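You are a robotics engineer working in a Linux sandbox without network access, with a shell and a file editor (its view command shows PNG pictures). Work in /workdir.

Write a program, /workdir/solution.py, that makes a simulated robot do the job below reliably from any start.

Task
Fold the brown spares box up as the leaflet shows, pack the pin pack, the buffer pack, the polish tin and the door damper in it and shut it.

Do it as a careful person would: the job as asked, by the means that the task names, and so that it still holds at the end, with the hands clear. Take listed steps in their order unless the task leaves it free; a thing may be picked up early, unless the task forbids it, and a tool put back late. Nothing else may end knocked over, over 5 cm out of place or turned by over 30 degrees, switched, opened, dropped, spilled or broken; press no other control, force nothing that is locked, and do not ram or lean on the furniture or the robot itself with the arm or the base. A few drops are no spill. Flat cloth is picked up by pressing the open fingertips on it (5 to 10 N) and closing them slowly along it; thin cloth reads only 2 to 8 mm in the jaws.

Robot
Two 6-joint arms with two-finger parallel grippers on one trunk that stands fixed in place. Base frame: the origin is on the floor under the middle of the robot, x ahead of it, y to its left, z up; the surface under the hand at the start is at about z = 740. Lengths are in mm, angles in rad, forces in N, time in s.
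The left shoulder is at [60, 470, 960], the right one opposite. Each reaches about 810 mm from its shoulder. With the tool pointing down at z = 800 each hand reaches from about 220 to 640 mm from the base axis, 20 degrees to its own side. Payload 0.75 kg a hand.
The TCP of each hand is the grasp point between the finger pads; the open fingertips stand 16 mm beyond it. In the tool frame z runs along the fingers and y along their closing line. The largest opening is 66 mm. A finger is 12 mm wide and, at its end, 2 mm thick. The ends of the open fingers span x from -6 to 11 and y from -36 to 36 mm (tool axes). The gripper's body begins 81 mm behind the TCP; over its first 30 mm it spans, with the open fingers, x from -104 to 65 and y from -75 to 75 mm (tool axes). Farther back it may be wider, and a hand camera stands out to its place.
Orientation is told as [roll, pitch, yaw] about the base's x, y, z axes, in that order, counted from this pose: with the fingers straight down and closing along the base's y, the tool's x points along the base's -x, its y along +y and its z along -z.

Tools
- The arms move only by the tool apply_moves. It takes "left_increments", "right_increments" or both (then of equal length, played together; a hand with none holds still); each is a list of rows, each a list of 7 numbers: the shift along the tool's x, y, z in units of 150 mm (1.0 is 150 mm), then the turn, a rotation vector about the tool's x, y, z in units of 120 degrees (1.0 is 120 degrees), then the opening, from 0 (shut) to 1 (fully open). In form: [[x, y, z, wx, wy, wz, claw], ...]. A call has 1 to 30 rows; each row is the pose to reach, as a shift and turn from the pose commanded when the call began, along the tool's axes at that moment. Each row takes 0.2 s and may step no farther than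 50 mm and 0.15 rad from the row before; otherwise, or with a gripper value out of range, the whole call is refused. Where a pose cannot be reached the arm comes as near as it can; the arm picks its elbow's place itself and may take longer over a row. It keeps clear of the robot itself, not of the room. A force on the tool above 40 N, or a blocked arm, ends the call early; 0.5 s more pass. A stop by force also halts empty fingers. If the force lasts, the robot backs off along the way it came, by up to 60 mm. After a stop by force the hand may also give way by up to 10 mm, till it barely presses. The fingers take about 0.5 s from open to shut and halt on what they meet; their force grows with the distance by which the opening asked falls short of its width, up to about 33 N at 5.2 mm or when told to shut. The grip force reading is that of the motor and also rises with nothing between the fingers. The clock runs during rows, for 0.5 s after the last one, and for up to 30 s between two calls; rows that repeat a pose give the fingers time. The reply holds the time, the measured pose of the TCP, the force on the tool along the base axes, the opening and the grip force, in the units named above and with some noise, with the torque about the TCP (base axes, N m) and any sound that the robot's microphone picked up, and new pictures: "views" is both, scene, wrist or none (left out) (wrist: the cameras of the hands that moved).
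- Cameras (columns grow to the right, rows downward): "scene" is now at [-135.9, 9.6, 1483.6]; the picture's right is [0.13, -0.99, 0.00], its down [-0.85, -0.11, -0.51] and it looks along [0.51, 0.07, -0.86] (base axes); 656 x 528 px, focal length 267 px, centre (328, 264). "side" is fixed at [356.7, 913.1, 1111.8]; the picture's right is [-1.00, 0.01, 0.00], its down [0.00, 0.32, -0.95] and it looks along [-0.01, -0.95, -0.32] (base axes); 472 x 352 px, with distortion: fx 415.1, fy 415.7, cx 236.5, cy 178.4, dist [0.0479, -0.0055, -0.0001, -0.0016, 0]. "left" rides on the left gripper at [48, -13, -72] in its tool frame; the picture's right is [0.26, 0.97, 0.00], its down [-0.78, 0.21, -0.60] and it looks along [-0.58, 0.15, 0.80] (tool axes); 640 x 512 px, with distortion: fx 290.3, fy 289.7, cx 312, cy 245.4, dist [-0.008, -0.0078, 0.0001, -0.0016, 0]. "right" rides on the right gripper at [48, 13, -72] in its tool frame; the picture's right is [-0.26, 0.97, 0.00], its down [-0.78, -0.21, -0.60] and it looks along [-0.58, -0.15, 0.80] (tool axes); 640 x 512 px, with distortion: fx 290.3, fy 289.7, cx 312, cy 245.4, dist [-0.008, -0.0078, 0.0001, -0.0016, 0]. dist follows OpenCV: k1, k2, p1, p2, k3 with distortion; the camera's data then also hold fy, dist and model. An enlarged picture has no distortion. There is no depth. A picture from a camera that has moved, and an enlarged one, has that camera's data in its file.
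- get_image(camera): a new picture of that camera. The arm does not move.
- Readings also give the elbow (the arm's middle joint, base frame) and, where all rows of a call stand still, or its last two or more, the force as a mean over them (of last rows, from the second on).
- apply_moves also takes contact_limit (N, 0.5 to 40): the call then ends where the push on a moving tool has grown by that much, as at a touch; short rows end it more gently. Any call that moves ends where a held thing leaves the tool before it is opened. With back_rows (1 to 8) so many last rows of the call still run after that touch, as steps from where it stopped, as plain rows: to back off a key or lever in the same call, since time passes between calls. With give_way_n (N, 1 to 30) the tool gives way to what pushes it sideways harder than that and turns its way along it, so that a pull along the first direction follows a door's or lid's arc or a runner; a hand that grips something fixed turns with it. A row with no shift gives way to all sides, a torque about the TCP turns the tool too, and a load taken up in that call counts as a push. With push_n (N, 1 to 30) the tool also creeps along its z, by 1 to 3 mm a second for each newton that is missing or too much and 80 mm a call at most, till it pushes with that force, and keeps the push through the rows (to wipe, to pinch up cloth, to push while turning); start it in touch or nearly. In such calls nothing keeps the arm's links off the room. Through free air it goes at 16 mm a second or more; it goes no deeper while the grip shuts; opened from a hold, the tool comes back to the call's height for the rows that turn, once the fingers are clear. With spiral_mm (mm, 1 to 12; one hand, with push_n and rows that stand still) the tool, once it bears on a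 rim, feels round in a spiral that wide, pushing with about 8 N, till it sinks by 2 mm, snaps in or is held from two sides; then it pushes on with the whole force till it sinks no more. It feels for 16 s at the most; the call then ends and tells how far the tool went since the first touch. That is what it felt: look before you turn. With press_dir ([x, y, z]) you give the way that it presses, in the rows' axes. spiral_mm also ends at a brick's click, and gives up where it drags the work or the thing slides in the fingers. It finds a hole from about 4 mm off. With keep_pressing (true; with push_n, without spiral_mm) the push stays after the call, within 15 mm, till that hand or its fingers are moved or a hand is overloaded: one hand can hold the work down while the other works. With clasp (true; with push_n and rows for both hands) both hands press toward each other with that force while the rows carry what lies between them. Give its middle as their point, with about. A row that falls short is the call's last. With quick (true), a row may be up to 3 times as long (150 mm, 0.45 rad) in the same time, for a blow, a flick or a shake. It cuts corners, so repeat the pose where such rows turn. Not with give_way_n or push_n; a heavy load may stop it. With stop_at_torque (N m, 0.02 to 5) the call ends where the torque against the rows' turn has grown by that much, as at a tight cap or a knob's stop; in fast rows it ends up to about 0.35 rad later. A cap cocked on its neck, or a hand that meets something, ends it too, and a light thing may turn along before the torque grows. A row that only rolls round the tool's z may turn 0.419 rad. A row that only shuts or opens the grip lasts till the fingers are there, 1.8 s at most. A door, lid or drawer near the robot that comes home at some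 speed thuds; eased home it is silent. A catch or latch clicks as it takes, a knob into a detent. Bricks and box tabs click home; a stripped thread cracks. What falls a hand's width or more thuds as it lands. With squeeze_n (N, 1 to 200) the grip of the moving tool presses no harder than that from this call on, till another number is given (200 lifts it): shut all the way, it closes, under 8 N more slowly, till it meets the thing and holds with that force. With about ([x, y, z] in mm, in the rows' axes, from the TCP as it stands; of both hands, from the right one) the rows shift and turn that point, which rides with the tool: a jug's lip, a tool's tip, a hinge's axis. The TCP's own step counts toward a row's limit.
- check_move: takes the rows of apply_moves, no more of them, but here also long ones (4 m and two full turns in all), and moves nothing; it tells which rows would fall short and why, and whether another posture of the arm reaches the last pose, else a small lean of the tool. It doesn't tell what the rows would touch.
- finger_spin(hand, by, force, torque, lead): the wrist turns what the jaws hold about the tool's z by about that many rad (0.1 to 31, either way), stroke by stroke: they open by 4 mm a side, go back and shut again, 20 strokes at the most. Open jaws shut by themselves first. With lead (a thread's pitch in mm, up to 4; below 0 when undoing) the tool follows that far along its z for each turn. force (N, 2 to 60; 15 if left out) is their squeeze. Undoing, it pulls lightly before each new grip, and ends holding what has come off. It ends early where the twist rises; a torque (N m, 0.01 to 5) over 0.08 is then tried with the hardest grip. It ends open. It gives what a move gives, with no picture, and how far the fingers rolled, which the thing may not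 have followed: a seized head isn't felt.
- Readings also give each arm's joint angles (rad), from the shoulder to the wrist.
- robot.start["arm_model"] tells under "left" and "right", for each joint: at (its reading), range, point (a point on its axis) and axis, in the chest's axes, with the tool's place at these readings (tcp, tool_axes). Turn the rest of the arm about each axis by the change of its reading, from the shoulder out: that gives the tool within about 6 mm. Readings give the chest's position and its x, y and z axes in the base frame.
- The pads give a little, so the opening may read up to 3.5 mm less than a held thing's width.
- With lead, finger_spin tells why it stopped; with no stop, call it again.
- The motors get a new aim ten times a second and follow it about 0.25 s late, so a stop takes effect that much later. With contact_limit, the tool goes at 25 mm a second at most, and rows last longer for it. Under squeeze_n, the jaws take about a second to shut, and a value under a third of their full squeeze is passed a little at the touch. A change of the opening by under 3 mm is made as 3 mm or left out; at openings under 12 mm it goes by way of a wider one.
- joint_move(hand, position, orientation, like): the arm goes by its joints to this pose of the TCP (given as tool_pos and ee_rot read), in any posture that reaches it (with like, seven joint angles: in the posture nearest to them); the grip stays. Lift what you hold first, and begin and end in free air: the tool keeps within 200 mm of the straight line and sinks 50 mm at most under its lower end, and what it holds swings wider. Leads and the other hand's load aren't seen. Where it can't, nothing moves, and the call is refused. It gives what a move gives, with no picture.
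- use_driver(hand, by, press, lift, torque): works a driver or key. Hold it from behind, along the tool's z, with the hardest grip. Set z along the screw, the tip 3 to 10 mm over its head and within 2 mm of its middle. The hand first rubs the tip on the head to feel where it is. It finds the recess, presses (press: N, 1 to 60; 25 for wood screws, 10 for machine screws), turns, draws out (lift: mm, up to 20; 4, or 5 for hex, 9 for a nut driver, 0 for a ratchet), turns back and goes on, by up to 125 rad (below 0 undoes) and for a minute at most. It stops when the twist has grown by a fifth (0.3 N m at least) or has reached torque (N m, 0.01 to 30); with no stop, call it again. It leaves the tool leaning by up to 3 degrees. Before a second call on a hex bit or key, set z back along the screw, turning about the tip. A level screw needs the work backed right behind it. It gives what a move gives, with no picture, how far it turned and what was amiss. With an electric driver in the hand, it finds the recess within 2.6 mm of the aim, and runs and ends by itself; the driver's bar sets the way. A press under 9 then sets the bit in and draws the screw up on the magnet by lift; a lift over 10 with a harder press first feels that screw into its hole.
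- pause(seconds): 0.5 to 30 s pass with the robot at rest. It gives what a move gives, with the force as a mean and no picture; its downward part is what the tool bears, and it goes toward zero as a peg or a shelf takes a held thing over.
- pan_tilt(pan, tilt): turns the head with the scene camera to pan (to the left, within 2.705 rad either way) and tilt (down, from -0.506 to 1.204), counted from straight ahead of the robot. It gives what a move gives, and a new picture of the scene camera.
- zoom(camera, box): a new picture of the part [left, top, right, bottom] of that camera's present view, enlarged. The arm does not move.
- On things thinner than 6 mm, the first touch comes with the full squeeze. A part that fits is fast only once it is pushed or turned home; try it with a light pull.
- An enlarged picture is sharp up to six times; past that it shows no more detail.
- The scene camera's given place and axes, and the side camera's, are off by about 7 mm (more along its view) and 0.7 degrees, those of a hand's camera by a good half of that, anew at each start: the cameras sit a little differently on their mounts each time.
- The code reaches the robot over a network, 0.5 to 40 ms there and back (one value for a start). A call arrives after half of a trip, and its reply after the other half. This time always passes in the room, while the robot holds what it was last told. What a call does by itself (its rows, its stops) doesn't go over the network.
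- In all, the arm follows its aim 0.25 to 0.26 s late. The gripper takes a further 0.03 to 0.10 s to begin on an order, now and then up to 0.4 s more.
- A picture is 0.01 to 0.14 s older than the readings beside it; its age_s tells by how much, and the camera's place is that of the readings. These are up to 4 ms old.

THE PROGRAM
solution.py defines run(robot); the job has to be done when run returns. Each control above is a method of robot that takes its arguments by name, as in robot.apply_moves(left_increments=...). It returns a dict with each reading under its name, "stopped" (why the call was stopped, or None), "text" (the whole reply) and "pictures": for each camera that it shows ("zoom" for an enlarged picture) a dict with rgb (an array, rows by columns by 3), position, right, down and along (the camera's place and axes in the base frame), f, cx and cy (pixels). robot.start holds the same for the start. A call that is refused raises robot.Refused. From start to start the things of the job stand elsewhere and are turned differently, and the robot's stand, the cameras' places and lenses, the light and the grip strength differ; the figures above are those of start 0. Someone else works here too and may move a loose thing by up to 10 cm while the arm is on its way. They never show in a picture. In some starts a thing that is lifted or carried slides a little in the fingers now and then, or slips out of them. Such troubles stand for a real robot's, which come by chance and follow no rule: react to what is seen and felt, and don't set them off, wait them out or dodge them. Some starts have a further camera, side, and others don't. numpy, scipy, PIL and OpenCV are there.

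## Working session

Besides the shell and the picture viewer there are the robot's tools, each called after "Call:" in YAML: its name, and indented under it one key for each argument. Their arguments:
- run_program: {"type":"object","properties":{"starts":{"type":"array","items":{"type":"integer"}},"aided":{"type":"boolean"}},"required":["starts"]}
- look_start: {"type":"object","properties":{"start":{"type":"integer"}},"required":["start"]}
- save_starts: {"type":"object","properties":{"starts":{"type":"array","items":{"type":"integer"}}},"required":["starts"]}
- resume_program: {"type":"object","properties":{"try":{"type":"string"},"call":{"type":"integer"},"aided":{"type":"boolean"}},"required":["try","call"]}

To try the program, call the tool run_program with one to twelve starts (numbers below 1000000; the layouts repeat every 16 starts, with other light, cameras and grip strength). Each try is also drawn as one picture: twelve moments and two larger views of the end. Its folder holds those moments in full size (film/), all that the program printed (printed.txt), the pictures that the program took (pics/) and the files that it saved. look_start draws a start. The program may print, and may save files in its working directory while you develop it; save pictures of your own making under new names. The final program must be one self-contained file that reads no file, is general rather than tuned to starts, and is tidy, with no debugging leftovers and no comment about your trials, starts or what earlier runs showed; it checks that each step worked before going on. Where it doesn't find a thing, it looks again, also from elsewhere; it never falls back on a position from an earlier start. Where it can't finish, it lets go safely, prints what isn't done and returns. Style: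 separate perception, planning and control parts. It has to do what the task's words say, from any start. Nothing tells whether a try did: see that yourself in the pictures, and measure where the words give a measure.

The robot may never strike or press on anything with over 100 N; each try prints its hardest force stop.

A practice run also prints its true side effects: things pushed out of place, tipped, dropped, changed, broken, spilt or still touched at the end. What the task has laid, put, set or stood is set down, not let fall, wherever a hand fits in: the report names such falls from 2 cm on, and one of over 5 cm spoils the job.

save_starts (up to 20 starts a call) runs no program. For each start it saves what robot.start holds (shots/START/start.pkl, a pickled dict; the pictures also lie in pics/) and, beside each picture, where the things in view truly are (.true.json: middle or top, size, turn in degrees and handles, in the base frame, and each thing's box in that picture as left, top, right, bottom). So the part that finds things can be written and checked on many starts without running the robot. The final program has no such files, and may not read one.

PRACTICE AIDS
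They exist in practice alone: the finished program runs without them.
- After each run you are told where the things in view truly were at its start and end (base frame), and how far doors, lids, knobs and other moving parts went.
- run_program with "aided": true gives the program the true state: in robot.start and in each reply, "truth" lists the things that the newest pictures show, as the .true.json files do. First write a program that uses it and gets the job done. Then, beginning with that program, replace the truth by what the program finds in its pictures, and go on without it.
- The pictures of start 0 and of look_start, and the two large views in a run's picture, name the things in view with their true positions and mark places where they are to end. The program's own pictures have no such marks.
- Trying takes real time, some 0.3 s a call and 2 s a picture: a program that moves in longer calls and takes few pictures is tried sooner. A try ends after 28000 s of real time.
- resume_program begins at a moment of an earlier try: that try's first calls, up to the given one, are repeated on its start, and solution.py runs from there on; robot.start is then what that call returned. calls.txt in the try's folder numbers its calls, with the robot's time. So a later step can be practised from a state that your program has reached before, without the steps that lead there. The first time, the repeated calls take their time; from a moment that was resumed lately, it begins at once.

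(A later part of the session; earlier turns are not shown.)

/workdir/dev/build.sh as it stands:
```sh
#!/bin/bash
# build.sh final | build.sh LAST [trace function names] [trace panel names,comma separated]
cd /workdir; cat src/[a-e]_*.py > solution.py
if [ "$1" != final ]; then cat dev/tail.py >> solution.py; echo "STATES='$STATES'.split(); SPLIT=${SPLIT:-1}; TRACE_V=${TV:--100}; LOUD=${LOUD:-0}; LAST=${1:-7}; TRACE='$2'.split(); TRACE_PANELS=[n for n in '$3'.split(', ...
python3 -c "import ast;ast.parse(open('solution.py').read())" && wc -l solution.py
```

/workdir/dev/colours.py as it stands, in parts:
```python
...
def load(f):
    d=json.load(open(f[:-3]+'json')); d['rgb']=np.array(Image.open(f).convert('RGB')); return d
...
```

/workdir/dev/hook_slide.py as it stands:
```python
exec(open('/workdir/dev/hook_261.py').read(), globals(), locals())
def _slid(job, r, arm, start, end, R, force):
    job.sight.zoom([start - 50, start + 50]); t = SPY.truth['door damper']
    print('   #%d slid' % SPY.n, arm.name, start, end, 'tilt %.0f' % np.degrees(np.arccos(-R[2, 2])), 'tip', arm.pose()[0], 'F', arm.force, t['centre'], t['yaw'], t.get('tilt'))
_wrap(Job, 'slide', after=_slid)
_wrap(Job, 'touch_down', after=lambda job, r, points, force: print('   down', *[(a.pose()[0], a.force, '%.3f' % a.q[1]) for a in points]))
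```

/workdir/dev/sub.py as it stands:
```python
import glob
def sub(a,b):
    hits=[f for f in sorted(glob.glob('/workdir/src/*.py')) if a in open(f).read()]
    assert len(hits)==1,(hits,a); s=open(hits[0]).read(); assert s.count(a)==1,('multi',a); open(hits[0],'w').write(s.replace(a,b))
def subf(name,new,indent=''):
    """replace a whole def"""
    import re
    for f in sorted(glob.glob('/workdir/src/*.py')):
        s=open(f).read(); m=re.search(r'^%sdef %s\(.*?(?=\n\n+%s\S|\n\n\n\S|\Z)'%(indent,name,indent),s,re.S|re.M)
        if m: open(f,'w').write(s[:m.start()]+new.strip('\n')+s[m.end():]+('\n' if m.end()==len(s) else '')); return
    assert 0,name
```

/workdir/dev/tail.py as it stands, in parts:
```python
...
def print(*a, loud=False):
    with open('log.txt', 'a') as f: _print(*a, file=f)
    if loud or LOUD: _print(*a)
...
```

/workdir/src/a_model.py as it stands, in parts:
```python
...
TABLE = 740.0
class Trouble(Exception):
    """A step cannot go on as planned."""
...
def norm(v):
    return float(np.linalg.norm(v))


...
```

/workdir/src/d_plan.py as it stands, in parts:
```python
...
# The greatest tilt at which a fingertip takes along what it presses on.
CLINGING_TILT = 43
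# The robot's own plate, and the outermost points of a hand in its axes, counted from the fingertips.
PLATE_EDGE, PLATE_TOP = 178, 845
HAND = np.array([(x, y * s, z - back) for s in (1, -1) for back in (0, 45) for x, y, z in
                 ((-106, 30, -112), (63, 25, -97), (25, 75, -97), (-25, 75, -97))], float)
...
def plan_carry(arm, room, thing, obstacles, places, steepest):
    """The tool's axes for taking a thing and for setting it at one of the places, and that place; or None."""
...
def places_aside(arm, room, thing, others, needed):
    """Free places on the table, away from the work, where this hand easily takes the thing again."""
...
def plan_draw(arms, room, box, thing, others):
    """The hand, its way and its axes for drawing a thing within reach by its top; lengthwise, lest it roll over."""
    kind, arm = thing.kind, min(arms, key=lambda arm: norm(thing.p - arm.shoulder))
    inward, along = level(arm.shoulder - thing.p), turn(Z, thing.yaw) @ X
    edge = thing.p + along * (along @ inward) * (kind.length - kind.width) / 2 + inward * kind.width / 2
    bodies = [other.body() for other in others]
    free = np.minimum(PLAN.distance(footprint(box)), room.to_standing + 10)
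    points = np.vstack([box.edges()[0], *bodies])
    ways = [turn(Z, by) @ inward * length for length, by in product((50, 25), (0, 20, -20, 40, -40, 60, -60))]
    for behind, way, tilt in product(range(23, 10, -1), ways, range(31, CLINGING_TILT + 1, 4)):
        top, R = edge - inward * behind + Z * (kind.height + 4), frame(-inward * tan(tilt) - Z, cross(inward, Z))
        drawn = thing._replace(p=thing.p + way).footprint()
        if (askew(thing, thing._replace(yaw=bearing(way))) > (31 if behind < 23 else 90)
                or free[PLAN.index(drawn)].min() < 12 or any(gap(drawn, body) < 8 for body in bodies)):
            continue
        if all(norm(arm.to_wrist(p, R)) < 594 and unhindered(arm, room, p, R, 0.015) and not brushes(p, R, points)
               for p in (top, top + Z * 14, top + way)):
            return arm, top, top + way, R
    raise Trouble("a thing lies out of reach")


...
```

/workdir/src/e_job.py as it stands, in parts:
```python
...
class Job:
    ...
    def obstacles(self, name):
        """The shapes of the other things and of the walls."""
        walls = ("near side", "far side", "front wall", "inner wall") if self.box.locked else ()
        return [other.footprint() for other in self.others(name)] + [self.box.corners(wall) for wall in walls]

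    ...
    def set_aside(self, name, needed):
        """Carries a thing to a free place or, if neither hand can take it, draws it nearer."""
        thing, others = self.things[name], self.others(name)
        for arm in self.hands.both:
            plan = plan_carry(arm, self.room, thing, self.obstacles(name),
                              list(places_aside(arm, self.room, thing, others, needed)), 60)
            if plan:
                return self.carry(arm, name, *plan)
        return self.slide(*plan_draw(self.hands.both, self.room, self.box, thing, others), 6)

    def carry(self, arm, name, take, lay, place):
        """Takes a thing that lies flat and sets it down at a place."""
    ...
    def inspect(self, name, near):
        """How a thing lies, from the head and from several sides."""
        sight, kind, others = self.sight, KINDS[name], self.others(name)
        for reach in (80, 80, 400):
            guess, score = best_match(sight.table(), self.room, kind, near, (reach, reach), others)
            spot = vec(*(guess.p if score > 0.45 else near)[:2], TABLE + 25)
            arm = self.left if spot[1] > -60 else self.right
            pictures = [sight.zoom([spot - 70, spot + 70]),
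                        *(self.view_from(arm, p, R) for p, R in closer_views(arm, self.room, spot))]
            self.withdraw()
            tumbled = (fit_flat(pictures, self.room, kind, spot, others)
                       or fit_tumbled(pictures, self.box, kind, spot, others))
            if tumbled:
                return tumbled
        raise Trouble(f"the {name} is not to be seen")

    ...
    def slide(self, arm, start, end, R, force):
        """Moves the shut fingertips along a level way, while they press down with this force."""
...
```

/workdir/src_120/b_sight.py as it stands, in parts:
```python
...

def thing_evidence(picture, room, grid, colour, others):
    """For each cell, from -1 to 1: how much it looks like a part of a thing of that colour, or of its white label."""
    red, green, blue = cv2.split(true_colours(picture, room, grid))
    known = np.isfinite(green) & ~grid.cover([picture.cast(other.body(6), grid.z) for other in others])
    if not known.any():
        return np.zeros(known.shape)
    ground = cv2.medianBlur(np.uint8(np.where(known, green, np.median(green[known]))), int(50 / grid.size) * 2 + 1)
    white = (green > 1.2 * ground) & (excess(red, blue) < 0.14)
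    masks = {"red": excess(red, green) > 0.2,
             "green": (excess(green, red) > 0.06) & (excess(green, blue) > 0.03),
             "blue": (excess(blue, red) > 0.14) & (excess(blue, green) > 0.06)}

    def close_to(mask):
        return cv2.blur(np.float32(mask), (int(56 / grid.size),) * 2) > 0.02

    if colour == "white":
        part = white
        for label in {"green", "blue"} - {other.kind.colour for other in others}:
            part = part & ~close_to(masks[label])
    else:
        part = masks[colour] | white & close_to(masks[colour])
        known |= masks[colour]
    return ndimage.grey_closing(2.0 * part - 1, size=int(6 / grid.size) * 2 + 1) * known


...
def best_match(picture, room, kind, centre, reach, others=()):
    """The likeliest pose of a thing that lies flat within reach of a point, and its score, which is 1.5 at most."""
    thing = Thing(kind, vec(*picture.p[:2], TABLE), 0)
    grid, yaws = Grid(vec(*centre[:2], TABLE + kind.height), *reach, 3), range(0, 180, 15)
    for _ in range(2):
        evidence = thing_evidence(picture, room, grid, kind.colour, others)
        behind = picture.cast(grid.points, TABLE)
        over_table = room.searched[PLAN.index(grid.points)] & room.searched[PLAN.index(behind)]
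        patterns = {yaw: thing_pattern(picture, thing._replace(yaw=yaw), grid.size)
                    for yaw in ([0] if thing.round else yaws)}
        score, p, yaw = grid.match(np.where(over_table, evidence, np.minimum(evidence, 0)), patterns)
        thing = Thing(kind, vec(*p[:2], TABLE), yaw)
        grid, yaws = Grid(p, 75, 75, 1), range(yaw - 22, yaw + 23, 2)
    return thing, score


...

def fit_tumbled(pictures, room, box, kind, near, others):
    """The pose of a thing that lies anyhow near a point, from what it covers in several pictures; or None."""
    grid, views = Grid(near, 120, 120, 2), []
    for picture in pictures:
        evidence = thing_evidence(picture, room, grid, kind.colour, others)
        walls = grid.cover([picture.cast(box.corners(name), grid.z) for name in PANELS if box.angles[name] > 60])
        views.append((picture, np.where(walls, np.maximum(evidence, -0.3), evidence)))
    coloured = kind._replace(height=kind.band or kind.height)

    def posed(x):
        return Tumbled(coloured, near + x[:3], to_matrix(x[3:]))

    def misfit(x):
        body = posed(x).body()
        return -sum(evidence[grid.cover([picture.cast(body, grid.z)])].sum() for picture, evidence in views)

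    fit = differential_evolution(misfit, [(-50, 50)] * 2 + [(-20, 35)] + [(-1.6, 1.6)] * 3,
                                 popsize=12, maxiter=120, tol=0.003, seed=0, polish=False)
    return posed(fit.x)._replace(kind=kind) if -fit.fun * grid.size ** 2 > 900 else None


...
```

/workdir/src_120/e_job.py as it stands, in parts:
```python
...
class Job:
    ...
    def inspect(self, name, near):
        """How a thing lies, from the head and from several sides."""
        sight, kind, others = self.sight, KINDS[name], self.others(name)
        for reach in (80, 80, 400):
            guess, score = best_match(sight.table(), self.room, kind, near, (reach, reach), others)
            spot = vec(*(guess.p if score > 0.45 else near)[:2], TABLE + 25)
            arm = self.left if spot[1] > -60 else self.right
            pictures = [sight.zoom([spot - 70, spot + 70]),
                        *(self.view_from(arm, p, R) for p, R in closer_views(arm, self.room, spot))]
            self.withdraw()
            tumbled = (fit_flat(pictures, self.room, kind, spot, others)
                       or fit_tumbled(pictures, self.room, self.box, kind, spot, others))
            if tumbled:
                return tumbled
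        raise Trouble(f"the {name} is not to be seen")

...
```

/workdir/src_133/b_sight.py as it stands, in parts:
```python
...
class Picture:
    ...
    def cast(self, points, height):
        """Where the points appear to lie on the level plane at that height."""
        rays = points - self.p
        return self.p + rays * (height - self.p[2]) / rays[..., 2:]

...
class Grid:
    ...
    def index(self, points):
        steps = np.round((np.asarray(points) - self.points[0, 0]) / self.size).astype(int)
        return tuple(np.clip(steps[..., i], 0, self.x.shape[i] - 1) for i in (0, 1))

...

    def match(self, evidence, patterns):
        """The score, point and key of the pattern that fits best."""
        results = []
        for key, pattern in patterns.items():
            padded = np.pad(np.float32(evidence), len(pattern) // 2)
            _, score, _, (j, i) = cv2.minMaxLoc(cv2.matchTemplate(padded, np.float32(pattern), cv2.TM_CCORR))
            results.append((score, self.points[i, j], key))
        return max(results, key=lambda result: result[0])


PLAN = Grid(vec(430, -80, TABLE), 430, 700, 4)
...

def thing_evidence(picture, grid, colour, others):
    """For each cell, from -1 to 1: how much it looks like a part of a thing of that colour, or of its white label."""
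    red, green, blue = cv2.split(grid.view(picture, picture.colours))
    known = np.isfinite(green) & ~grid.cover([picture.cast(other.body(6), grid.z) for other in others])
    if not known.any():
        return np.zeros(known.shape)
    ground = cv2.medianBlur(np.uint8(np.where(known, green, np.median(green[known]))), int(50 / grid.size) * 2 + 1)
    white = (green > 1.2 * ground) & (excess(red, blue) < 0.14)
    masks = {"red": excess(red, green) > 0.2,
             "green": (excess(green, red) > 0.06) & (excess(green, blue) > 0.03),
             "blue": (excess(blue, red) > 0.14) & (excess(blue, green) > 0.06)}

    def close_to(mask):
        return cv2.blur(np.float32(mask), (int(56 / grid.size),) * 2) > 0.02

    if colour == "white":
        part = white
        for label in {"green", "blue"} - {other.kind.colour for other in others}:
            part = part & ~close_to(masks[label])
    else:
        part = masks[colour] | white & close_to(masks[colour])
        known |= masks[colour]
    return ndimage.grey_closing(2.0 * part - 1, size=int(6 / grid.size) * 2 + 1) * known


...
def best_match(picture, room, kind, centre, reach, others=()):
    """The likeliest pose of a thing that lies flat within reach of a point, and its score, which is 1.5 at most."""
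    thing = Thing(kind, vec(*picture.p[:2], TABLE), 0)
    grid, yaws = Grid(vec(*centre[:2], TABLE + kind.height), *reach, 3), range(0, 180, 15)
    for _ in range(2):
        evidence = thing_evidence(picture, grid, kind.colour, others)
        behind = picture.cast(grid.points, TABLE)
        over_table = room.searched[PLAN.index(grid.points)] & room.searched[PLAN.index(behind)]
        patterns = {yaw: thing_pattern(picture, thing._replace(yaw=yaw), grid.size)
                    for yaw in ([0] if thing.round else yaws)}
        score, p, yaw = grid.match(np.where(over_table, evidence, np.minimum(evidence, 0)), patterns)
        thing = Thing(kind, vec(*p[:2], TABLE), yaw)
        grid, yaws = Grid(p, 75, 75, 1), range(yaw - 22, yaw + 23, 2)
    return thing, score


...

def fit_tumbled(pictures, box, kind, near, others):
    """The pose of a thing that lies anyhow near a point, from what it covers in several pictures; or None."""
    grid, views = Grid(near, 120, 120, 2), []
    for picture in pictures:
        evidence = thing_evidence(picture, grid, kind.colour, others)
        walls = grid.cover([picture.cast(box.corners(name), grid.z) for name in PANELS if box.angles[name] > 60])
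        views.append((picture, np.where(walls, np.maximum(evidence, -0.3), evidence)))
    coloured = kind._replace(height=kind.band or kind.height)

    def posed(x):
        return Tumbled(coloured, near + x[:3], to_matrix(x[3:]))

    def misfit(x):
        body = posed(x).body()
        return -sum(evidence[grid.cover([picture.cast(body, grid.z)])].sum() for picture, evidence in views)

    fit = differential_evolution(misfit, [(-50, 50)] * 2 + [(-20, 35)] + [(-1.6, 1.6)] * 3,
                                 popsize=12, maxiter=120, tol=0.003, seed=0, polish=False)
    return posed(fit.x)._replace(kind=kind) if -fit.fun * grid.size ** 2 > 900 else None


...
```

```bash
cd /workdir && cat dev/dry.py | head -150; cat dev/reachmap.py; cat dev/tail*.py 2>/dev/null | head -150
```

```text
"""Kinematic dry run of the whole job on the 16 layouts, without the simulator."""
import sys,pickle,json,glob,time
src=''.join(open(f).read() for f in sorted(glob.glob('/workdir/src/[a-e]_*.py'))); exec(compile(src,'solution.py','exec'))
import traceback
class Rb:
    Refused=KeyError
def layout(s):
    T={}
    for f in glob.glob(f'/workdir/shots/{s}/pics/*.true.json'):
        d=json.load(open(f)); d=d if isinstance(d,list) else d.get('things',d)
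        for t in d: T[t['name']]=t
    return T
def room_of(s):
    import os
    f=f'/workdir/runs/045_start{s}/'
    if os.path.exists(f):
        d=pickle.load(open(f+'data.pkl','rb')); l,r,place,p,yaw=pickle.load(open(f+'cal.pkl','rb')); return Room(Picture(d['table'],place),FLAT.placed(*p[:2],yaw))
    r=room_of(3); r.standing[:]=False; r.to_standing[:]=999; return r
from scipy.optimize import nnls
def hull(a,q,w):
    p,R=a.chain.pose(q); pts=np.vstack([HAND,[(0,w/2+2,0),(0,-w/2-2,0),(30,30,-216),(30,-30,-216),(-30,30,-216),(-30,-30,-216)]]); return p+pts@R.T
_i=np.arange(6000)+.5; _z=1-2*_i/6000; DIRS=np.array([np.sqrt(1-_z*_z)*np.cos(_i*2.39996),np.sqrt(1-_z*_z)*np.sin(_i*2.39996),_z]); DIRS=DIRS[:,DIRS[1]>-0.3]
def apart(A,B): return np.max((A@DIRS).min(0)-(B@DIRS).max(0))
NEG=float(__import__('os').environ.get('NEG',0)); CL=float(__import__('os').environ.get('CL',25))
def dry(s,only=None):
    near={}
    rb=Rb(); rb.start=pickle.load(open(f'/workdir/shots/{s}/start.pkl','rb')); job=Job(rb); T=layout(s); b=T['brown spares box']; H=job.hands; log=[]; calls=[0]
    job.box=FLAT.placed(*b['centre'][:2],b['yaw']); job.room=room_of(s); job.things={n:Thing(KINDS[n],vec(*T[n]['centre'][:2],TABLE),T[n]['yaw']) for n in KINDS}
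    def play(scripts,rest=0,**o):
        calls[0]+=1; fr=sys._getframe(2); fr=fr.f_back if fr.f_code.co_name in('travel','rise') else fr; at='%s:%d'%(fr.f_code.co_name,fr.f_lineno)
        for i in range(max(map(len,scripts.values()))):
            qs=[(a,*(scripts[a][min(i,len(scripts[a])-1)] if a in scripts else (a.sent,a.claw))) for a in H.both]
            if fr.f_code.co_name=='crease' and scripts.get(H.right): qs[1]=(H.right,qs[1][1]+H.right.strain(qs[1][1],H.right.aim.F*(1.8 if fr.f_locals['length']>50 else .6)),qs[1][2])
            if abs(qs[0][0].chain.pose(qs[0][1])[0][1]-qs[1][0].chain.pose(qs[1][1])[0][1])<330:
                f2=fr
                while f2 and not f2.f_code.co_name.startswith(('fold_','roll_f','raise_b','shut_l','drag','withd')): f2=f2.f_back
                k=(f2.f_code.co_name.split('_')[-1]+f2.f_locals.get('side','')+f2.f_locals.get('end','')) if f2 else at; near[k]=min(near.get(k,(999,)),(apart(hull(*qs[0]),hull(*qs[1])),at))
        for a,rows in scripts.items():
            for q,w in rows:
                p,R=a.chain.pose(q); hl=p+HAND@R.T
                if (q<a.chain.limits[0]+.03).any() or (q>a.chain.limits[1]-.03).any(): log.append('LIMIT %s %s j%s'%(a.name[0],at,[(int(j),int(np.sign(q[j]))) for j in np.flatnonzero((q<a.chain.limits[0]+.03)|(q>a.chain.limits[1]-.03))]))
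                if ((hl[:,0]<170)&(hl[:,2]<835)).any(): log.append('PLATE %s %s'%(a.name[0],at))
                if job.room.to_standing[PLAN.index(hl-np.outer(hl[:,2]-TABLE,X/4))][hl[:,2]<1000].min(initial=9)<1: log.append('LEAFLET %s %s'%(a.name[0],at))
            a.sent,a.claw=rows[-1]; a.q=a.joints(a.aim.p,a.aim.R,a.sent); a.width=a.claw if a.claw else held[0]; a.force=-a.aim.F
    held=[5]; moved=[]
    H.play=play; H.settle=lambda *a,**k:0; H.wait=lambda s:0; H.resync=lambda:0
    def bear(arm,force,tries=0): arm.aim=arm.aim._replace(F=-force*Z); H.clicks+=1
    H.bear=bear
    job.sight.confirm=lambda b,*a:b; job.find=lambda wanted=():0; job.sight.from_hand=lambda a:0
    globals()['find_things']=lambda p,r:job.things; globals()['find_again']=lambda p,r,t,o:t
    def follow(box,*groups):
        changed={k:v for g in groups for k,v in g.items() if v!=20}
        if moved: box=moved.pop()
        if changed.get('back wall')==92: return box
        for n in changed or ():
            if n in ('back wall','lid') and len(changed)>2: continue
            if not job.box.locked or n not in LOCKED: box=box.folded({n:{'flap':55,'front wall':38,'wall top':3,'inner wall':0,'back wall':max(30,box.angles['back wall']),'lid':max(12,box.angles['lid'])}.get(n,100 if 'wing' in n else 89)})
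        if NEG and 'side' in ''.join(changed): box=box.folded({n:-NEG for n in carried_by(list(changed)[0])[1:]})
        return box
    job.sight.follow=follow
    def spy(name,after):
        f=getattr(job,name)
        def g(*a,**k):
            if name=='carry': held[0]=job.things[a[1]].kind.width; src=job.things[a[1]].p
            try: f(*a,**k)
            except Trouble as e: log.append('TROUBLE %s %s'%(e,[x.name+str(x.lineno) for x in traceback.extract_tb(e.__traceback__)][1:4])); raise
            finally: held[0]=5
            after(*a,**k)
        setattr(job,name,g)
    def dragged(goal):
        st,sp=plan_drag(H.both,job.room,job.box,goal); job.box=st; log.append('drag%d(%d,%d)'%(len(sp),*st.p[:2]))
    def towed(goal):
        moved.append(goal); log.append('tow(%d,%d)'%tuple(goal.p[:2]))
    spy('drag',dragged); spy('tow',towed)
    spy('carry',lambda arm,n,take,lay,place: log.append('%s:%s%s t%.0f r%.0f'%(arm.name[0],n[:3],'(%d,%d)'%tuple(place.p[:2]) if not within_walls(job.box,place.p) else '',np.degrees(np.arccos(-take[2,2])),abs(np.degrees(np.arcsin(take[2,1]))))))
    for n in ('fold_side','fold_ear','roll_front_wall','raise_back_wall','fold_flap','fold_wing','shut_lid','set_aside'): spy(n,lambda *a:0)
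    job.withdraw()
    if only:
        try: only(job)
        except Trouble as e: log.append('FAILED '+str(e))
        return near,list(dict.fromkeys(log))
    try:
        for name,step in job.steps()[1:]: step()
    except Trouble as e: log.append('FAILED '+name+str(e))
    print(s,calls,'; '.join(l for l in dict.fromkeys(log) if '-q' not in sys.argv or l[0].isupper()),'|',*['%s=%d@%s'%(k,*v) for k,v in near.items() if v[0]<CL],flush=True)
if __name__=='__main__':
    for s in [int(a) for a in sys.argv[1:] if a.isdigit()]: dry(s)
exec(open('/workdir/dev/reach261.py').read().split("if __name__=='__main__':\n    job")[0])
job,zs=setup('runs/121_start261',261); room=job.room; K=KINDS[sys.argv[1] if sys.argv[1:] else 'door damper']
box=FLAT.placed(*map(int,sys.argv[2:4]),179).folded(LOCKED).folded({'back wall':30,'lid':12,'near back ear':90,'far back ear':90})
def can(t): return any(next(grasps(a,room,t,[]),None) for a in job.hands.both if norm(t.p-a.shoulder)<800)
def draw(t):
    try: d=plan_draw(job.hands.both,room,box,t,[])
    except Trouble: return '-'
    return 'D' if norm(d[2]-d[1])>40 else 'd' if norm(d[2]-d[1])>20 else 's'
ys=range(150,-160,-30); print('    ',*['%5d'%y for y in ys])
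for x in (700,680,660,640,620):
    row=[]
    for y in ys:
        if room.to_standing[PLAN.index(vec(x,y,0))]<15: row.append('    #'); continue
        ts=[Thing(K,vec(x,y,TABLE),yaw) for yaw in (0,45,90,135)]
        row.append('%5s'%''.join('g' if can(t) else draw(t) for t in ts))
    print(x,*row,flush=True)


# ================= debug tail
import os, pickle, sys, time as _time, traceback
np.set_printoptions(precision=1, suppress=True, linewidth=200)
_print = print
def print(*a, loud=False):
    with open('log.txt', 'a') as f: _print(*a, file=f)
    if loud or LOUD: _print(*a)
TOLD = []
class Spy:
    def __init__(s, robot):
        s._r = robot; s.n = 0; s.start = robot.start; s.Refused = robot.Refused; s.truth = {}; s.fresh = {}; s.last = robot.start; s.note(robot.start)
    def note(s, r):
        if r.get('truth') and r.get('pictures'):
            s.fresh = {t['name'].replace('brown spares box ', '').replace('right', 'near').replace('left', 'far').replace('lid wing', 'wing').replace('lid flap', 'flap'): t for t in r['truth']}
            s.truth.update(s.fresh)
    def __getattr__(s, k):
        f = getattr(s._r, k)
        def call(**a):
            r = f(**a); s.n += 1; s.last = {**s.last, **r}; s.note(r)
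            for line in r['text'].splitlines():
                if any(w in line for w in ('heard', 'short by', 'stopped')): print('   #%d' % s.n, line[:170])
            return r
        return call
SHORT = {n: ''.join(w[0] for w in n.split()) if ' ' in n else n[:2] for n in PANELS}
SHORT.update({'near wing': 'nwg', 'far wing': 'fwg', 'front wall': 'FW', 'back wall': 'BW', 'wall top': 'top', 'inner wall': 'IW'})
def _state(spy, box):
    t = spy.truth.get('brown spares box'); out = '(%d,%d,%.0f)' % (*box.p[:2], box.yaw % 360)
    if t: out += ' err(%d,%d,%.0f%s)' % (*(box.p[:2] - t['centre'][:2]), wrap(box.yaw - t['yaw']), ' TILT%d' % t['tilt'] if t['tilt'] > 1 else '')
    for n, a in box.angles.items():
        g = spy.fresh.get(n, {}).get('now')
        if 'tab' not in n and (abs(a) > 4 or abs(g or 0) > 4) and not (n in LOCKED and a == LOCKED[n] and abs(a - (g or a)) < 8):
            out += ' %s %.0f' % (SHORT[n], a) + ('' if g is None or abs(g - a) < 2.5 else '/%.0f' % g)
    return out
def _wrap(cls, name, after=None, before=None):
    f = getattr(cls, name)
    def g(self, *a, **k):
        if before: before(self, *a, **k)
        try: r = f(self, *a, **k)
        except Trouble as e:
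            if not getattr(e, 'told', 0):
                e.told = 1; fr = [x for x in traceback.extract_tb(e.__traceback__) if x.name not in ('g', 'play', 'move')]
                print('   #%d TROUBLE' % SPY.n, str(e)[:90], '@', ' '.join('%s:%d' % (x.name, x.lineno) for x in fr), loud=len(TOLD) < 6); TOLD.append(1)
                if len(TOLD) > 25: raise SystemError('too many troubles')
            raise
        if after: after(self, r, *a, **k)
        return r
    setattr(cls, name, g)
def _follow(self, r, box, *changed):
    if changed: print('   #%d see' % SPY.n, _state(SPY, r))
    if self.place: pickle.dump((SPY.last['pictures']['zoom'], self.place, (box.p, box.R, box.angles), changed, SPY.fresh), open('follow%04d.pkl' % SPY.n, 'wb'))
_wrap(Sight, 'follow', _follow)
STATE = '/workdir/state'
def _key(r): return '%s_%.1f' % (os.getcwd().split('start')[-1], r['time'])
def _nearest(r):
    s = os.getcwd().split('start')[-1] + '_'
    for f in STATES:
        if f.startswith(s): return f + '.pkl'
    return min((f for f in os.listdir(STATE) if f.startswith(s)), key=lambda f: abs(float(f[len(s):-4]) - r['time']))
def _save(job, step):
    os.makedirs(STATE, exist_ok=True)
    pickle.dump(dict(n=SPY.n, step=step, arms=[(a.errors, a.sent, a.claw, tuple(a.aim)) for a in job.hands.both], clicks=job.hands.clicks, over={k: (v if k != 'rgb' else np.zeros(v.shape, np.uint8)[..., :1]) for k, v in job.sight.overview.__dict__.items()}, place=job.sight.place, tints=job.sight.tints,
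        box=(job.box.p, job.box.R, job.box.angles), room=job.room.__dict__, things={n: (t.p, t.yaw) for n, t in job.things.items()}, locked=job.box.locked), open(f'{STATE}/{_key(SPY.last)}.pkl', 'wb'))
def _load(job):
    d = pickle.load(open(f'{STATE}/{_nearest(SPY.start)}', 'rb')); SPY.n = d['n']
    for a, (e, s, c, aim) in zip(job.hands.both, d['arms']): a.errors, a.sent, a.claw, a.aim = e, s, c, Aim(*aim)
    job.hands.clicks = d['clicks']; job.hands.adrift = False; job.sight.overview = Picture.__new__(Picture); job.sight.overview.__dict__ = d['over']; job.sight.place = d['place']; job.sight.tints = d.get('tints', dict(scene=1, left=1, right=1))
    job.box = Box(*d['box']); job.room = Room.__new__(Room); job.room.__dict__ = d['room']; job.things = {n: Thing(KINDS[n], *t) for n, t in d['things'].items()}
    if d['locked']: job.box = job.box.folded(LOCKED)
    return d['step']
def _trace(names):
    f = _move
    def g(self, paths, *a, **k):
        fr = sys._getframe(1); L = fr.f_locals
        if fr.f_code.co_name == 'crease' and 'now' in L: L['cut'].__dict__.setdefault('log', []).append('%d@%d' % (L['now'], L['force']))
        if not (fr.f_code.co_name in names and JOB.box): return f(self, paths, *a, **k)
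        n = max(map(len, paths.values())) if SPLIT else 1
        for i in range(n):
            f(self, {arm: aims[i:i + 1] for arm, aims in paths.items() if aims[i:]} if SPLIT else paths, *a, **k)
            JOB.sight.zoom([JOB.box.at(0, TRACE_V, 30)]); t = SPY.truth['brown spares box']
            print('  #%d %s:%d' % (SPY.n, fr.f_code.co_name[:9], fr.f_lineno), *['%s %.0f' % (SHORT[n], SPY.fresh[n]['now']) for n in TRACE_PANELS if n in SPY.fresh], '|', *['%s(%d %d %d) F(%d %d %d) w%.0f' % (a.name[0], *JOB.box.local(a.pose()[0]), *(JOB.box.R.T @ a.force), a.width) for a in paths], '|', *np.int32(t['centre'][:2]), int(t['yaw']) % 360, *(['T%d' % t['tilt']] if t['tilt'] > 1 else []))
    Hands.move = g
for _n in ('take_bearings', 'fold_side', 'fold_ear', 'raise_front_wall', 'roll_front_wall', 'raise_back_wall', 'pack_one', 'fold_flap', 'fold_wing', 'shut_lid', 'drag', 'tow', 'set_aside', 'withdraw', 'convey', 'nudge', 'recover'):
    _wrap(Job, _n)
_wrap(Job, 'drag', before=lambda s, g: print('   #%d drag (%d,%d,%.0f)->(%d,%d)' % (SPY.n, *s.box.p[:2], s.box.yaw % 360, *g.p[:2])))
_wrap(Job, 'tow', before=lambda s, g: print('   #%d tow (%d,%d,%.0f)->(%d,%d)' % (SPY.n, *s.box.p[:2], s.box.yaw % 360, *g.p[:2])))
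_wrap(Job, 'carry', before=lambda s, arm, name, take, lay, place: print('   #%d carry %s %s (%d,%d)->(%d,%d) tilt %.0f roll %.0f' % (SPY.n, arm.name[0], name, *s.things[name].p[:2], *place.p[:2], np.degrees(np.arccos(-take[2, 2])), np.degrees(np.arcsin(take[2, 1])))))
def _seen(s, r, name, near):
    t = SPY.truth.get(name, {}); print('   #%d inspect' % SPY.n, name, r.p, 'L', r.R[:, 0], 'T', r.R[:, 2], 'flat' if r.flat else 'TUMBLED', '| truth', t.get('centre'), t.get('yaw'), t.get('tilt'), loud=True)
_wrap(Job, 'inspect', after=_seen)
def _mark(job, *a):
    if job.box is not None and MARKS: job.hands.wait(0.5); _save(job, STEP); print('   mark', SPY.n, *a)
for _n in ('fold_side', 'fold_ear', 'fold_flap', 'fold_wing', 'shut_lid', 'roll_front_wall'):
    _wrap(Job, _n, before=_mark)
MARKS = True
def _all(job):
    got = {}
    if not SPY.truth: return ''
    for v in (-110, 0, 110, 260):
        job.sight.zoom([job.box.at(0, v)]); got.update(SPY.fresh)
    return ' '.join('%s %.0f' % (SHORT[n], got[n]['now']) for n in PANELS if n in got and abs(got[n].get('now', 0)) > 3) + ' | ' + ' '.join('%s(%d,%d,%d%s)' % (n[:3], *job.box.local(vec(*got[n]['centre'])), ' T%d' % got[n]['tilt'] if got[n]['tilt'] > 5 else '') for n in KINDS if n in got and job.box.locked)
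_move = Hands.move
def _crease(self, paths, *a, **k):
    fr = sys._getframe(1); L = fr.f_locals
    if fr.f_code.co_name == 'crease' and 'now' in L: L['cut'].__dict__.setdefault('log', []).append('%d@%d' % (L['now'], L['force']))
    _move(self, paths, *a, **k)
Hands.move = _crease
_wrap(Job, 'crease', after=lambda s, r, name, cut, *a, **k: print('      crease', name, *getattr(cut, 'log', [])))
def run(robot):
    global SPY, JOB, STEP
    SPY = Spy(robot); JOB = job = Job(SPY); first = _load(job) if robot.start['time'] > 0 else 0
    if TRACE: _trace(TRACE)
    STEP = first; START = int(os.getcwd().split('start')[-1]); exec(HOOK, globals(), locals())
    for k, (name, step) in list(enumerate(job.steps()))[first:LAST + 1]:
        if k and 'left_joint angles' in SPY.last: _save(job, k)
        STEP = k; print('STEP', k, name, 'call', SPY.n, 't %.0f' % SPY.last['time'])
        try: step()
        except Exception as e:
            if not isinstance(e, Trouble): print(traceback.format_exc())
            print('FAILED', k, e, loud=True); job.withdraw(); break
        if k == 0: print('   edge', job.room.edge, 'depth', [int(job.room.depth(y)) for y in (150, 0, -150, -300)], _state(SPY, job.box))
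        if k in (2, 3, 6): print('   truth', _all(job))
        job.hands.wait(0.5)
    else:
        if LAST < 7: _save(job, LAST + 1)
        print('END call', SPY.n, 't %.0f' % SPY.last['time'], _all(job), loud=True)
_wrap(Job, 'nudge', after=lambda s, r, name, t: print('   #%d nudged to' % SPY.n, r, 'tip', s.left.pose()[0], 'F', s.left.force, loud=True))
```

```bash
cd /workdir && cp -r src src_143 && PYTHONPATH=dev python3 - <<'EOF'
from sub import *
sub('''def thing_evidence(picture, grid, colour, others):''','''def thing_evidence(picture, room, grid, colour, others):''')
sub('''    return ndimage.grey_closing(2.0 * part - 1, size=int(6 / grid.size) * 2 + 1) * known
''','''    evidence = ndimage.grey_closing(2.0 * part - 1, size=int(6 / grid.size) * 2 + 1) * known
    over_table = room.searched[PLAN.index(grid.points)] & room.searched[PLAN.index(picture.cast(grid.points, TABLE))]
    return np.where(over_table, evidence, np.minimum(evidence, 0))
''')
sub('''        evidence = thing_evidence(picture, grid, kind.colour, others)
        behind = picture.cast(grid.points, TABLE)
        over_table = room.searched[PLAN.index(grid.points)] & room.searched[PLAN.index(behind)]
        patterns''','''        patterns''')
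sub('''grid.match(np.where(over_table, evidence, np.minimum(evidence, 0)), patterns)''','''grid.match(thing_evidence(picture, room, grid, kind.colour, others), patterns)''')
sub('''def fit_tumbled(pictures, box, kind, near, others):''','''def fit_tumbled(pictures, room, box, kind, near, others):''')
sub('''        evidence = thing_evidence(picture, grid, kind.colour, others)
        walls''','''        evidence = thing_evidence(picture, room, grid, kind.colour, others)
        walls''')
sub('''fit_tumbled(pictures, self.box, kind, spot, others))''','''fit_tumbled(pictures, self.room, self.box, kind, spot, others))''')
sub('''        """Carries a thing to a free place or, if neither hand can take it, draws it nearer."""
        thing, others = self.things[name], self.others(name)
        for arm in self.hands.both:
            plan = plan_carry(arm, self.room, thing, self.obstacles(name),
                              list(places_aside(arm, self.room, thing, others, needed)), 60)
            if plan:
                return self.carry(arm, name, *plan)
        return self.slide(*plan_draw(self.hands.both, self.room, self.box, thing, others), 6)
''','''        """Carries a thing to a free place or, if it lies too far out for a sure grasp, draws it nearer."""
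        thing, others = self.things[name], self.others(name)
        draw = plan_draw(self.hands.both, self.room, self.box, thing, others)
        for arm in self.hands.both:
            plan = plan_carry(arm, self.room, thing, self.obstacles(name),
                              list(places_aside(arm, self.room, thing, others, needed)), 36 if draw else 60)
            if plan:
                return self.carry(arm, name, *plan)
        if not draw:
            raise Trouble(f"the {name} lies out of reach")
        return self.slide(*draw, 6)
''')
sub('''    """The hand, its way and its axes for drawing a thing within reach by its top; lengthwise, lest it roll over."""
    kind, arm = thing.kind, min(arms, key=lambda arm: norm(thing.p - arm.shoulder))
''','''    """The hand, its way and its axes for drawing a far thing in by its top, lengthwise lest it roll over; or None."""
    kind, arm = thing.kind, min(arms, key=lambda arm: norm(thing.p - arm.shoulder))
    if norm((thing.p - arm.shoulder)[:2]) < FAR_OUT:
        return None
''')
sub('''            return arm, top, top + way, R
    raise Trouble("a thing lies out of reach")
''','''            return arm, top, top + way, R
    return None
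''')
sub('''CLINGING_TILT = 43
''','''CLINGING_TILT = 43
# From this distance to the nearer shoulder on, a thing can be taken only with the hand tilted far over.
FAR_OUT = 680
''')
EOF
python3 - <<'EOF'
import json,glob,numpy as np
for s in range(16):
    T={}
    for f in glob.glob(f'/workdir/shots/{s}/pics/*.true.json'):
        d=json.load(open(f)); d=d if isinstance(d,list) else d.get('things',d)
        for t in d: T[t['name']]=t
    print(s,*['%s(%d,%d) %d'%(n[:3],*T[n]['centre'][:2],min(np.hypot(T[n]['centre'][0]-60,T[n]['centre'][1]-y) for y in (470,-470))) for n in ('pin pack','buffer pack','polish tin','door damper')], [ (n,T[n]['centre'][:2]) for n in T if 'leaflet' in n])
EOF
```

```text
0 pin(620,323) 578 buf(471,300) 444 pol(359,349) 322 doo(298,216) 348 []
1 pin(264,53) 464 buf(455,206) 475 pol(558,123) 606 doo(317,166) 398 []
2 pin(330,299) 319 buf(385,211) 415 pol(567,201) 573 doo(501,111) 568 []
3 pin(305,23) 509 buf(573,131) 614 pol(444,21) 590 doo(626,-145) 652 []
4 pin(475,360) 429 buf(547,159) 577 pol(581,347) 535 doo(348,187) 403 []
5 pin(567,215) 567 buf(430,109) 516 pol(561,129) 606 doo(598,33) 693 []
6 pin(330,127) 436 buf(370,229) 392 pol(556,228) 551 doo(444,97) 535 []
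7 pin(526,213) 532 buf(553,88) 623 pol(321,257) 336 doo(534,323) 496 []
8 pin(457,81) 555 buf(469,182) 500 pol(637,-112) 679 doo(536,138) 580 []
9 pin(388,84) 506 buf(498,112) 565 pol(290,58) 471 doo(589,139) 624 [('leaflet', [660.0, -185.0])]
10 pin(287,77) 453 buf(431,196) 461 pol(577,321) 538 doo(509,244) 502 []
11 pin(294,256) 317 buf(474,258) 465 pol(575,207) 578 doo(378,284) 368 []
12 pin(407,131) 485 buf(566,53) 655 pol(222,198) 316 doo(309,122) 427 []
13 pin(584,97) 643 buf(325,53) 494 pol(408,277) 397 doo(499,204) 513 []
14 pin(258,187) 345 buf(333,53) 498 pol(379,201) 417 doo(465,9) 613 []
15 pin(499,120) 561 buf(404,95) 508 pol(538,20) 656 doo(277,32) 488 []
```

```bash
cd /workdir && nproc && time (seq 0 15 | xargs -P 4 -I{} python3 dev/dry.py {} > /tmp/dry_all.txt 2>&1); sort -n /tmp/dry_all.txt | cut -c1-330
```

```text
2
0 [346] drag2(360,-61); drag2(350,-65); drag2(404,-65); tow(365,40); l:pol t0 r0; l:doo t0 r0; l:pin t0 r0; l:buf t0 r0; tow(385,125); tow(385,45) | withdraw=9@park:1487 sidefar=-29@crease:1822 sidenear=-21@crease:1822 flap=7@crease:1822 wingfar=-13@crease:1830 wingnear=-18@crease:1830
1 [370] l:pin(298,272) t0 r0; l:doo(374,216) t0 r0; drag2(373,-100); drag2(350,-65); drag2(404,-65); tow(365,40); l:pol t6 r0; l:doo t0 r0; l:pin t0 r0; l:buf t0 r0; tow(385,125); tow(385,45) | withdraw=9@park:1487 sidefar=-29@crease:1822 sidenear=-21@crease:1822 flap=7@crease:1822 wingfar=-13@crease:1830 wingnear=-18@crease:183
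2 [350] l:doo(482,240) t0 r0; drag2(350,-67); drag2(404,-65); tow(365,40); l:pol t0 r0; l:doo t0 r0; l:pin t0 r0; l:buf t0 r0; tow(385,125); tow(385,45) | withdraw=9@park:1487 sidefar=-28@crease:1822 sidenear=-21@crease:1822 flap=7@crease:1822 wingfar=-13@crease:1830 wingnear=-18@crease:1830
3 [374] l:pol(446,216) t0 r0; l:pin(306,216) t0 r0; r:doo(618,-504) t18 r18; drag2(350,-65); drag2(404,-65); r:doo t0 r0; tow(365,40); l:pol t0 r0; l:pin t0 r0; l:buf t12 r0; tow(385,125); tow(385,45) | withdraw=9@park:1487 sidefar=-29@crease:1822 sidenear=-21@crease:1822 flap=7@crease:1822 wingfar=-13@crease:1830 wingnear=-18@c
4 [350] l:doo(350,228) t0 r0; drag2(350,-65); drag2(404,-65); tow(365,40); l:pol t0 r0; l:doo t0 r0; l:pin t0 r0; l:buf t0 r0; tow(385,125); tow(385,45) | withdraw=9@park:1487 sidefar=-29@crease:1822 sidenear=-21@crease:1822 flap=7@crease:1822 wingfar=-13@crease:1830 wingnear=-18@crease:1830
5 [362] l:buf(430,216) t0 r0; drag2(350,-65); drag2(404,-65); tow(365,40); l:pol t6 r0; l:doo(486,288) t35 r16; l:doo t0 r0; l:pin t0 r0; l:buf t0 r0; tow(385,125); tow(385,45) | withdraw=9@park:1487 sidefar=-29@crease:1822 sidenear=-21@crease:1822 flap=7@crease:1822 wingfar=-13@crease:1830 wingnear=-18@crease:1830
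6 [362] l:pin(466,216) t0 r0; l:doo(498,304) t0 r0; drag2(350,-65); drag2(404,-65); tow(365,40); l:pol t0 r0; l:doo t0 r0; l:pin t0 r0; l:buf t0 r0; tow(385,125); tow(385,45) | withdraw=9@park:1487 sidefar=-29@crease:1822 sidenear=-21@crease:1822 flap=7@crease:1822 wingfar=-13@crease:1830 wingnear=-18@crease:1830
7 [338] drag2(350,-65); drag2(404,-65); tow(365,40); l:pol t0 r0; l:doo t0 r0; l:pin t0 r0; l:buf t18 r0; tow(385,125); tow(385,45) | withdraw=9@park:1487 sidefar=-29@crease:1822 sidenear=-21@crease:1822 flap=7@crease:1822 wingfar=-13@crease:1830 wingnear=-18@crease:1830
8 [389] l:pin(374,216) t0 r0; drag2(352,-65); l:doo(554,216) t0 r0; drag2(456,-65); l:buf(450,272) t0 r0; drag2(388,-65); r:pol t30 r0; tow(365,40); l:doo t0 r0; l:pin t0 r0; l:buf t0 r0; tow(385,125); tow(444,125); tow(385,45) | withdraw=2@park:1487 sidefar=-29@crease:1822 sidenear=-21@crease:1830 flap=7@crease:1822 wingfar=-13
9 [374] l:pol(298,216) t0 r0; l:pin(394,216) t0 r0; l:buf(502,216) t0 r0; drag2(350,-65); drag2(404,-65); tow(365,40); l:pol t0 r0; l:doo t12 r0; l:pin t0 r0; l:buf t0 r0; tow(385,125); tow(385,45) | withdraw=9@park:1487 sidefar=-29@crease:1822 sidenear=-21@crease:1822 flap=7@crease:1822 wingfar=-13@crease:1830 wingnear=-18@crea
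10 [350] l:pin(298,216) t0 r0; drag2(350,-65); drag2(404,-65); tow(365,40); l:pol t0 r0; l:doo t0 r0; l:pin t0 r0; l:buf t0 r0; tow(385,125); tow(385,45) | withdraw=9@park:1487 sidefar=-29@crease:1822 sidenear=-21@crease:1822 flap=7@crease:1822 wingfar=-13@crease:1830 wingnear=-18@crease:1830
11 [338] drag2(350,-65); drag2(402,-65); tow(365,40); l:pol t0 r0; l:doo t0 r0; l:pin t0 r0; l:buf t0 r0; tow(385,125); tow(385,45) | withdraw=9@park:1487 sidefar=-29@crease:1822 sidenear=-21@crease:1822 flap=7@crease:1822 wingfar=-13@crease:1830 wingnear=-18@crease:1830
12 [392] l:pin(406,216) t0 r0; l:doo(302,248) t0 r0; drag2(330,-77); drag2(334,-65); drag2(402,-65); drag2(331,-65); tow(365,40); l:pol t0 r0; l:doo t0 r0; l:pin t0 r0; l:buf t24 r0; tow(385,125); tow(347,125); tow(385,45) | withdraw=9@park:1487 sidefar=-28@crease:1822 sidenear=-21@crease:1822 flap=7@crease:1822 wingfar=-14@crea
13 [350] l:buf(326,216) t0 r0; drag2(350,-65); drag2(404,-65); tow(365,40); l:pol t0 r0; l:doo t0 r0; l:pin t18 r0; l:buf t0 r0; tow(385,125); tow(385,45) | withdraw=9@park:1487 sidefar=-29@crease:1822 sidenear=-21@crease:1822 flap=7@crease:1822 wingfar=-13@crease:1830 wingnear=-18@crease:1830
14 [377] l:buf(474,216) t0 r0; l:doo(570,248) t12 r0; drag2(350,-65); drag2(408,-65); drag2(359,-65); tow(365,40); l:pol t0 r0; l:doo t0 r0; l:pin t0 r0; l:buf t0 r0; tow(385,125); tow(396,125); tow(385,45) | withdraw=9@park:1487 sidefar=-29@crease:1822 sidenear=-21@crease:1822 flap=7@crease:1822 wingfar=-13@crease:1830 wingnear
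15 [386] l:pol(538,216) t24 r0; l:pin(442,216) t0 r0; l:buf(334,216) t0 r0; l:doo(374,292) t0 r0; drag2(350,-65); drag2(404,-65); tow(365,40); l:pol t0 r0; l:doo t0 r0; l:pin t0 r0; l:buf t0 r0; tow(385,125); tow(385,45) | withdraw=9@park:1487 sidefar=-29@crease:1822 sidenear=-21@crease:1822 flap=7@crease:1822 wingfar=-13@crease
real	2m22.738s
user	4m40.013s
sys	0m0.961s
```

```bash
cd /workdir && grep -h -A1 "carry . .* tilt \(2[5-9]\|[3-9][0-9]\)" runs/*/log.txt | grep -v "^--" | awk '/carry/{if(l)print l; l=$0; next}{print l " => " substr($0,1,70); l=""}' | sed 's/#[0-9]*//g' | sort | uniq -c | sort -k5,5 -k6,6| cut -c1-190 | tail -70
```

```text
      1     carry l door damper (483,283)->(333,3) tilt 0 roll 0
      1     carry l door damper (485,282)->(334,2) tilt 0 roll 0
      1     carry l door damper (486,286)->(335,3) tilt 0 roll 0
      1     carry l door damper (556,214)->(332,2) tilt 0 roll 0
      1     carry l door damper (596,44)->(486,288) tilt 30 roll 23
      1     carry l door damper (597,43)->(486,288) tilt 30 roll 23
      1     carry l door damper (597,45)->(482,288) tilt 30 roll 23
      1     carry l door damper (598,44)->(558,216) tilt 30 roll 23
      1     carry l door damper (611,46)->(598,320) tilt 40 roll 14 => near lean 6 slant 8 twist 8 push 16 found [-2.9  0.8] F 20 | 1.2:1.1(2
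      1     carry l door damper (664,103)->(598,320) tilt 38 roll 27 =>     inspect door damper [692.3  51.1 755.1] L [ 0.1 -1.  -0.1] T [
      1     carry l door damper (676,101)->(558,216) tilt 46 roll 24 =>     inspect door damper [684.7  51.1 764.2] L [ 0.2  1.  -0.1] T [
      1     carry l door damper (676,101)->(558,216) tilt 46 roll 24 =>     inspect door damper [691.1  51.1 756.9] L [ 0.3  0.9 -0.2] T [
      1     carry l door damper (676,101)->(558,216) tilt 46 roll 24 =>     inspect door damper [699.   51.  749.5] L [ 0.2  1.  -0.1] T [
      1     carry l door damper (676,101)->(598,320) tilt 46 roll 24 =>     inspect door damper [691.   51.3 755.3] L [ 0.1 -1.  -0.1] T [
      1     carry l door damper (676,101)->(598,320) tilt 46 roll 24 =>     inspect door damper [695.4  51.  753.2] L [-0. -1.  0.] T [ 0.
      1     carry l buffer pack (566,52)->(582,276) tilt 30 roll 0 =>     drag (342,-68,182)->(402,-65)
      1     carry l polish tin (560,210)->(405,-5) tilt 0 roll 0
      1     carry l polish tin (624,67)->(558,216) tilt 36 roll 0
      1     carry r polish tin (633,-111)->(439,-100) tilt 30 roll 0 =>     tow (406,-60,181)->(365,40)
      1     carry r polish tin (633,-111)->(439,-101) tilt 30 roll 0 =>     tow (405,-63,182)->(365,40)
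      1     carry r polish tin (633,-112)->(442,-102) tilt 30 roll 0 =>     tow (406,-63,180)->(365,40)
      1     carry r polish tin (633,-112)->(442,-92) tilt 30 roll 0 =>     tow (410,-54,181)->(365,40)
      1     carry r polish tin (635,-112)->(445,-100) tilt 30 roll 0 =>     tow (408,-60,180)->(365,40)
```

```bash
cd /workdir && PYTHONPATH=dev python3 - <<'EOF'
from sub import *
sub('''36 if draw else 60)''','''48 if draw else 60)''')
EOF
STATES="261_750.5" HOOK="$(cat dev/hook_slide.py)" dev/build.sh 5; cat dev/hook_261.py
```

```text
2362 solution.py
job.hands.adrift = True
for a in job.hands.both: a.sent = a.q; a.claw = min(OPEN, a.width); a.rebase()
job.box = job.box.placed(369, 37, 179); job.look({"back wall": 60, "lid": 40})
```

Call:
resume_program:
  try: "121_start261"
  call: 452
  aided: true

```text
start 261: the program ran to its end; ended at 1016 s after 169 calls; force stops 0; side effects: none; picture: runs/144_start261/film.png
truly, at the start (base frame, mm): brown spares box middle [416.0, -169.0, 741.0], turned -162.0 degrees; pin pack middle [567.0, 215.0, 750.0], turned -64.0 degrees; brown spares box inside top [416.0, -171.0, 743.0], turned -162.0 degrees; buffer pack middle [430.0, 109.0, 749.0], turned -111.0 degrees; polish tin middle [561.0, 129.0, 749.0], turned -4.0 degrees; door damper middle [598.0, 33.0, 748.0], turned -105.0 degrees; brown spares box front wall middle [383.0, -67.0, 741.0], turned to -0.0 degrees (shut 90.0, open 0.0); brown spares box right front ear middle [267.0, -104.0, 741.0], turned to -0.0 degrees (shut 90.0, open 0.0); brown spares box wall top middle [374.0, -39.0, 741.0], turned to -0.0 degrees (shut 90.0, open 0.0); brown spares box inner wall middle [366.0, -12.0, 741.0], turned to -0.0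 degrees (shut 90.0, open 0.0); brown spares box right side middle [299.0, -206.0, 741.0], turned to 0.0 degrees (shut 90.0, open 0.0); brown spares box left front ear middle [499.0, -30.0, 741.0], turned to -0.0 degrees (shut 90.0, open 0.0); brown spares box left side middle [532.0, -132.0, 741.0], turned to 0.0 degrees (shut 90.0, open 0.0); brown spares box back wall middle [448.0, -271.0, 741.0], turned to -0.0 degrees (shut 90.0, open 0.0); brown spares box right back ear middle [332.0, -308.0, 741.0], turned to 0.0 degrees (shut 90.0, open 0.0); brown spares box left back ear middle [564.0, -234.0, 741.0], turned to 0.0 degrees (shut 90.0, open 0.0)
truly, at the end (base frame, mm): brown spares box middle [369.0, 37.0, 741.0], turned 179.0 degrees; pin pack middle [406.0, 58.0, 753.0], turned -91.0 degrees; brown spares box inside top [369.0, 35.0, 743.0], turned 179.0 degrees; buffer pack middle [331.0, 62.0, 752.0], turned -91.0 degrees; polish tin middle [406.0, -5.0, 752.0], turned -64.0 degrees; door damper middle [349.0, 3.0, 751.0], turned 0.0 degrees; brown spares box lid flap middle [365.0, -218.0, 884.0], turned to 1.4 degrees (shut 90.0, open 0.0); brown spares box lid middle [366.0, -146.0, 818.0], turned to 11.5 degrees (shut 90.0, open 0.0); brown spares box right lid wing middle [255.0, -147.0, 821.0], turned to 0.1 degrees (shut 90.0, open 0.0); brown spares box left lid wing middle [478.0, -150.0, 821.0], turned to 0.1 degrees (shut 90.0, open 0.0); brown spares box wall top middle [370.0, 115.0, 793.0], turned to 83.8 degrees (shut 90.0, open 0.0); brown spares box front wall middle [370.0, 119.0, 767.0], turned to 89.5 degrees (shut 90.0, open 0.0); brown spares box inner wall middle [370.0, 112.0, 768.0], turned to 95.3 degrees (shut 90.0, open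 0.0)
truly, parts that move: brown spares box front wall turns from 90 (shut) to 0 (open) degrees: -0 at the start, -0 to 89.5 on the way, 89.5 at the end; brown spares box right front ear turns from 90 (shut) to 0 (open) degrees: -0 at the start, -0 to -0 on the way, -0 at the end; brown spares box wall top turns from 90 (shut) to 0 (open) degrees: -0 at the start, -0 to 83.8 on the way, 83.8 at the end; brown spares box inner wall turns from 90 (shut) to 0 (open) degrees: -0 at the start, -0 to 95.3 on the way, 95.3 at the end; brown spares box right side turns from 90 (shut) to 0 (open) degrees: 0 at the start, 0 to 90 on the way, 90 at the end; brown spares box left front ear turns from 90 (shut) to 0 (open) degrees: -0 at the start, -0 to -0 on the way, -0 at the end; brown spares box left side turns from 90 (shut) to 0 (open) degrees: 0 at the start, 0 to 90 on the way, 90 at the end; brown spares box back wall turns from 90 (shut) to 0 (open) degrees: -0 at the start, -0 to 30.4 on the way, 30.3 at the end
   #541 TROUBLE stopped in row 5 (left hand): the held thing left the tool; the commanded pose is now the  @ convey:1709 _crease:2334
   #560 inspect buffer pack [426.3 215.3 749. ] L [-0.8  0.6  0. ] T [0. 0. 1.] flat | truth [430.0, 213.0, 749.0] -39.0 0
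END call 583 t 1016 FW 90 top 84 IW 95 li 12 | pol(-39,45,12) pin(-39,-17,13) buf(35,-21,11) doo(17,37,11)
```

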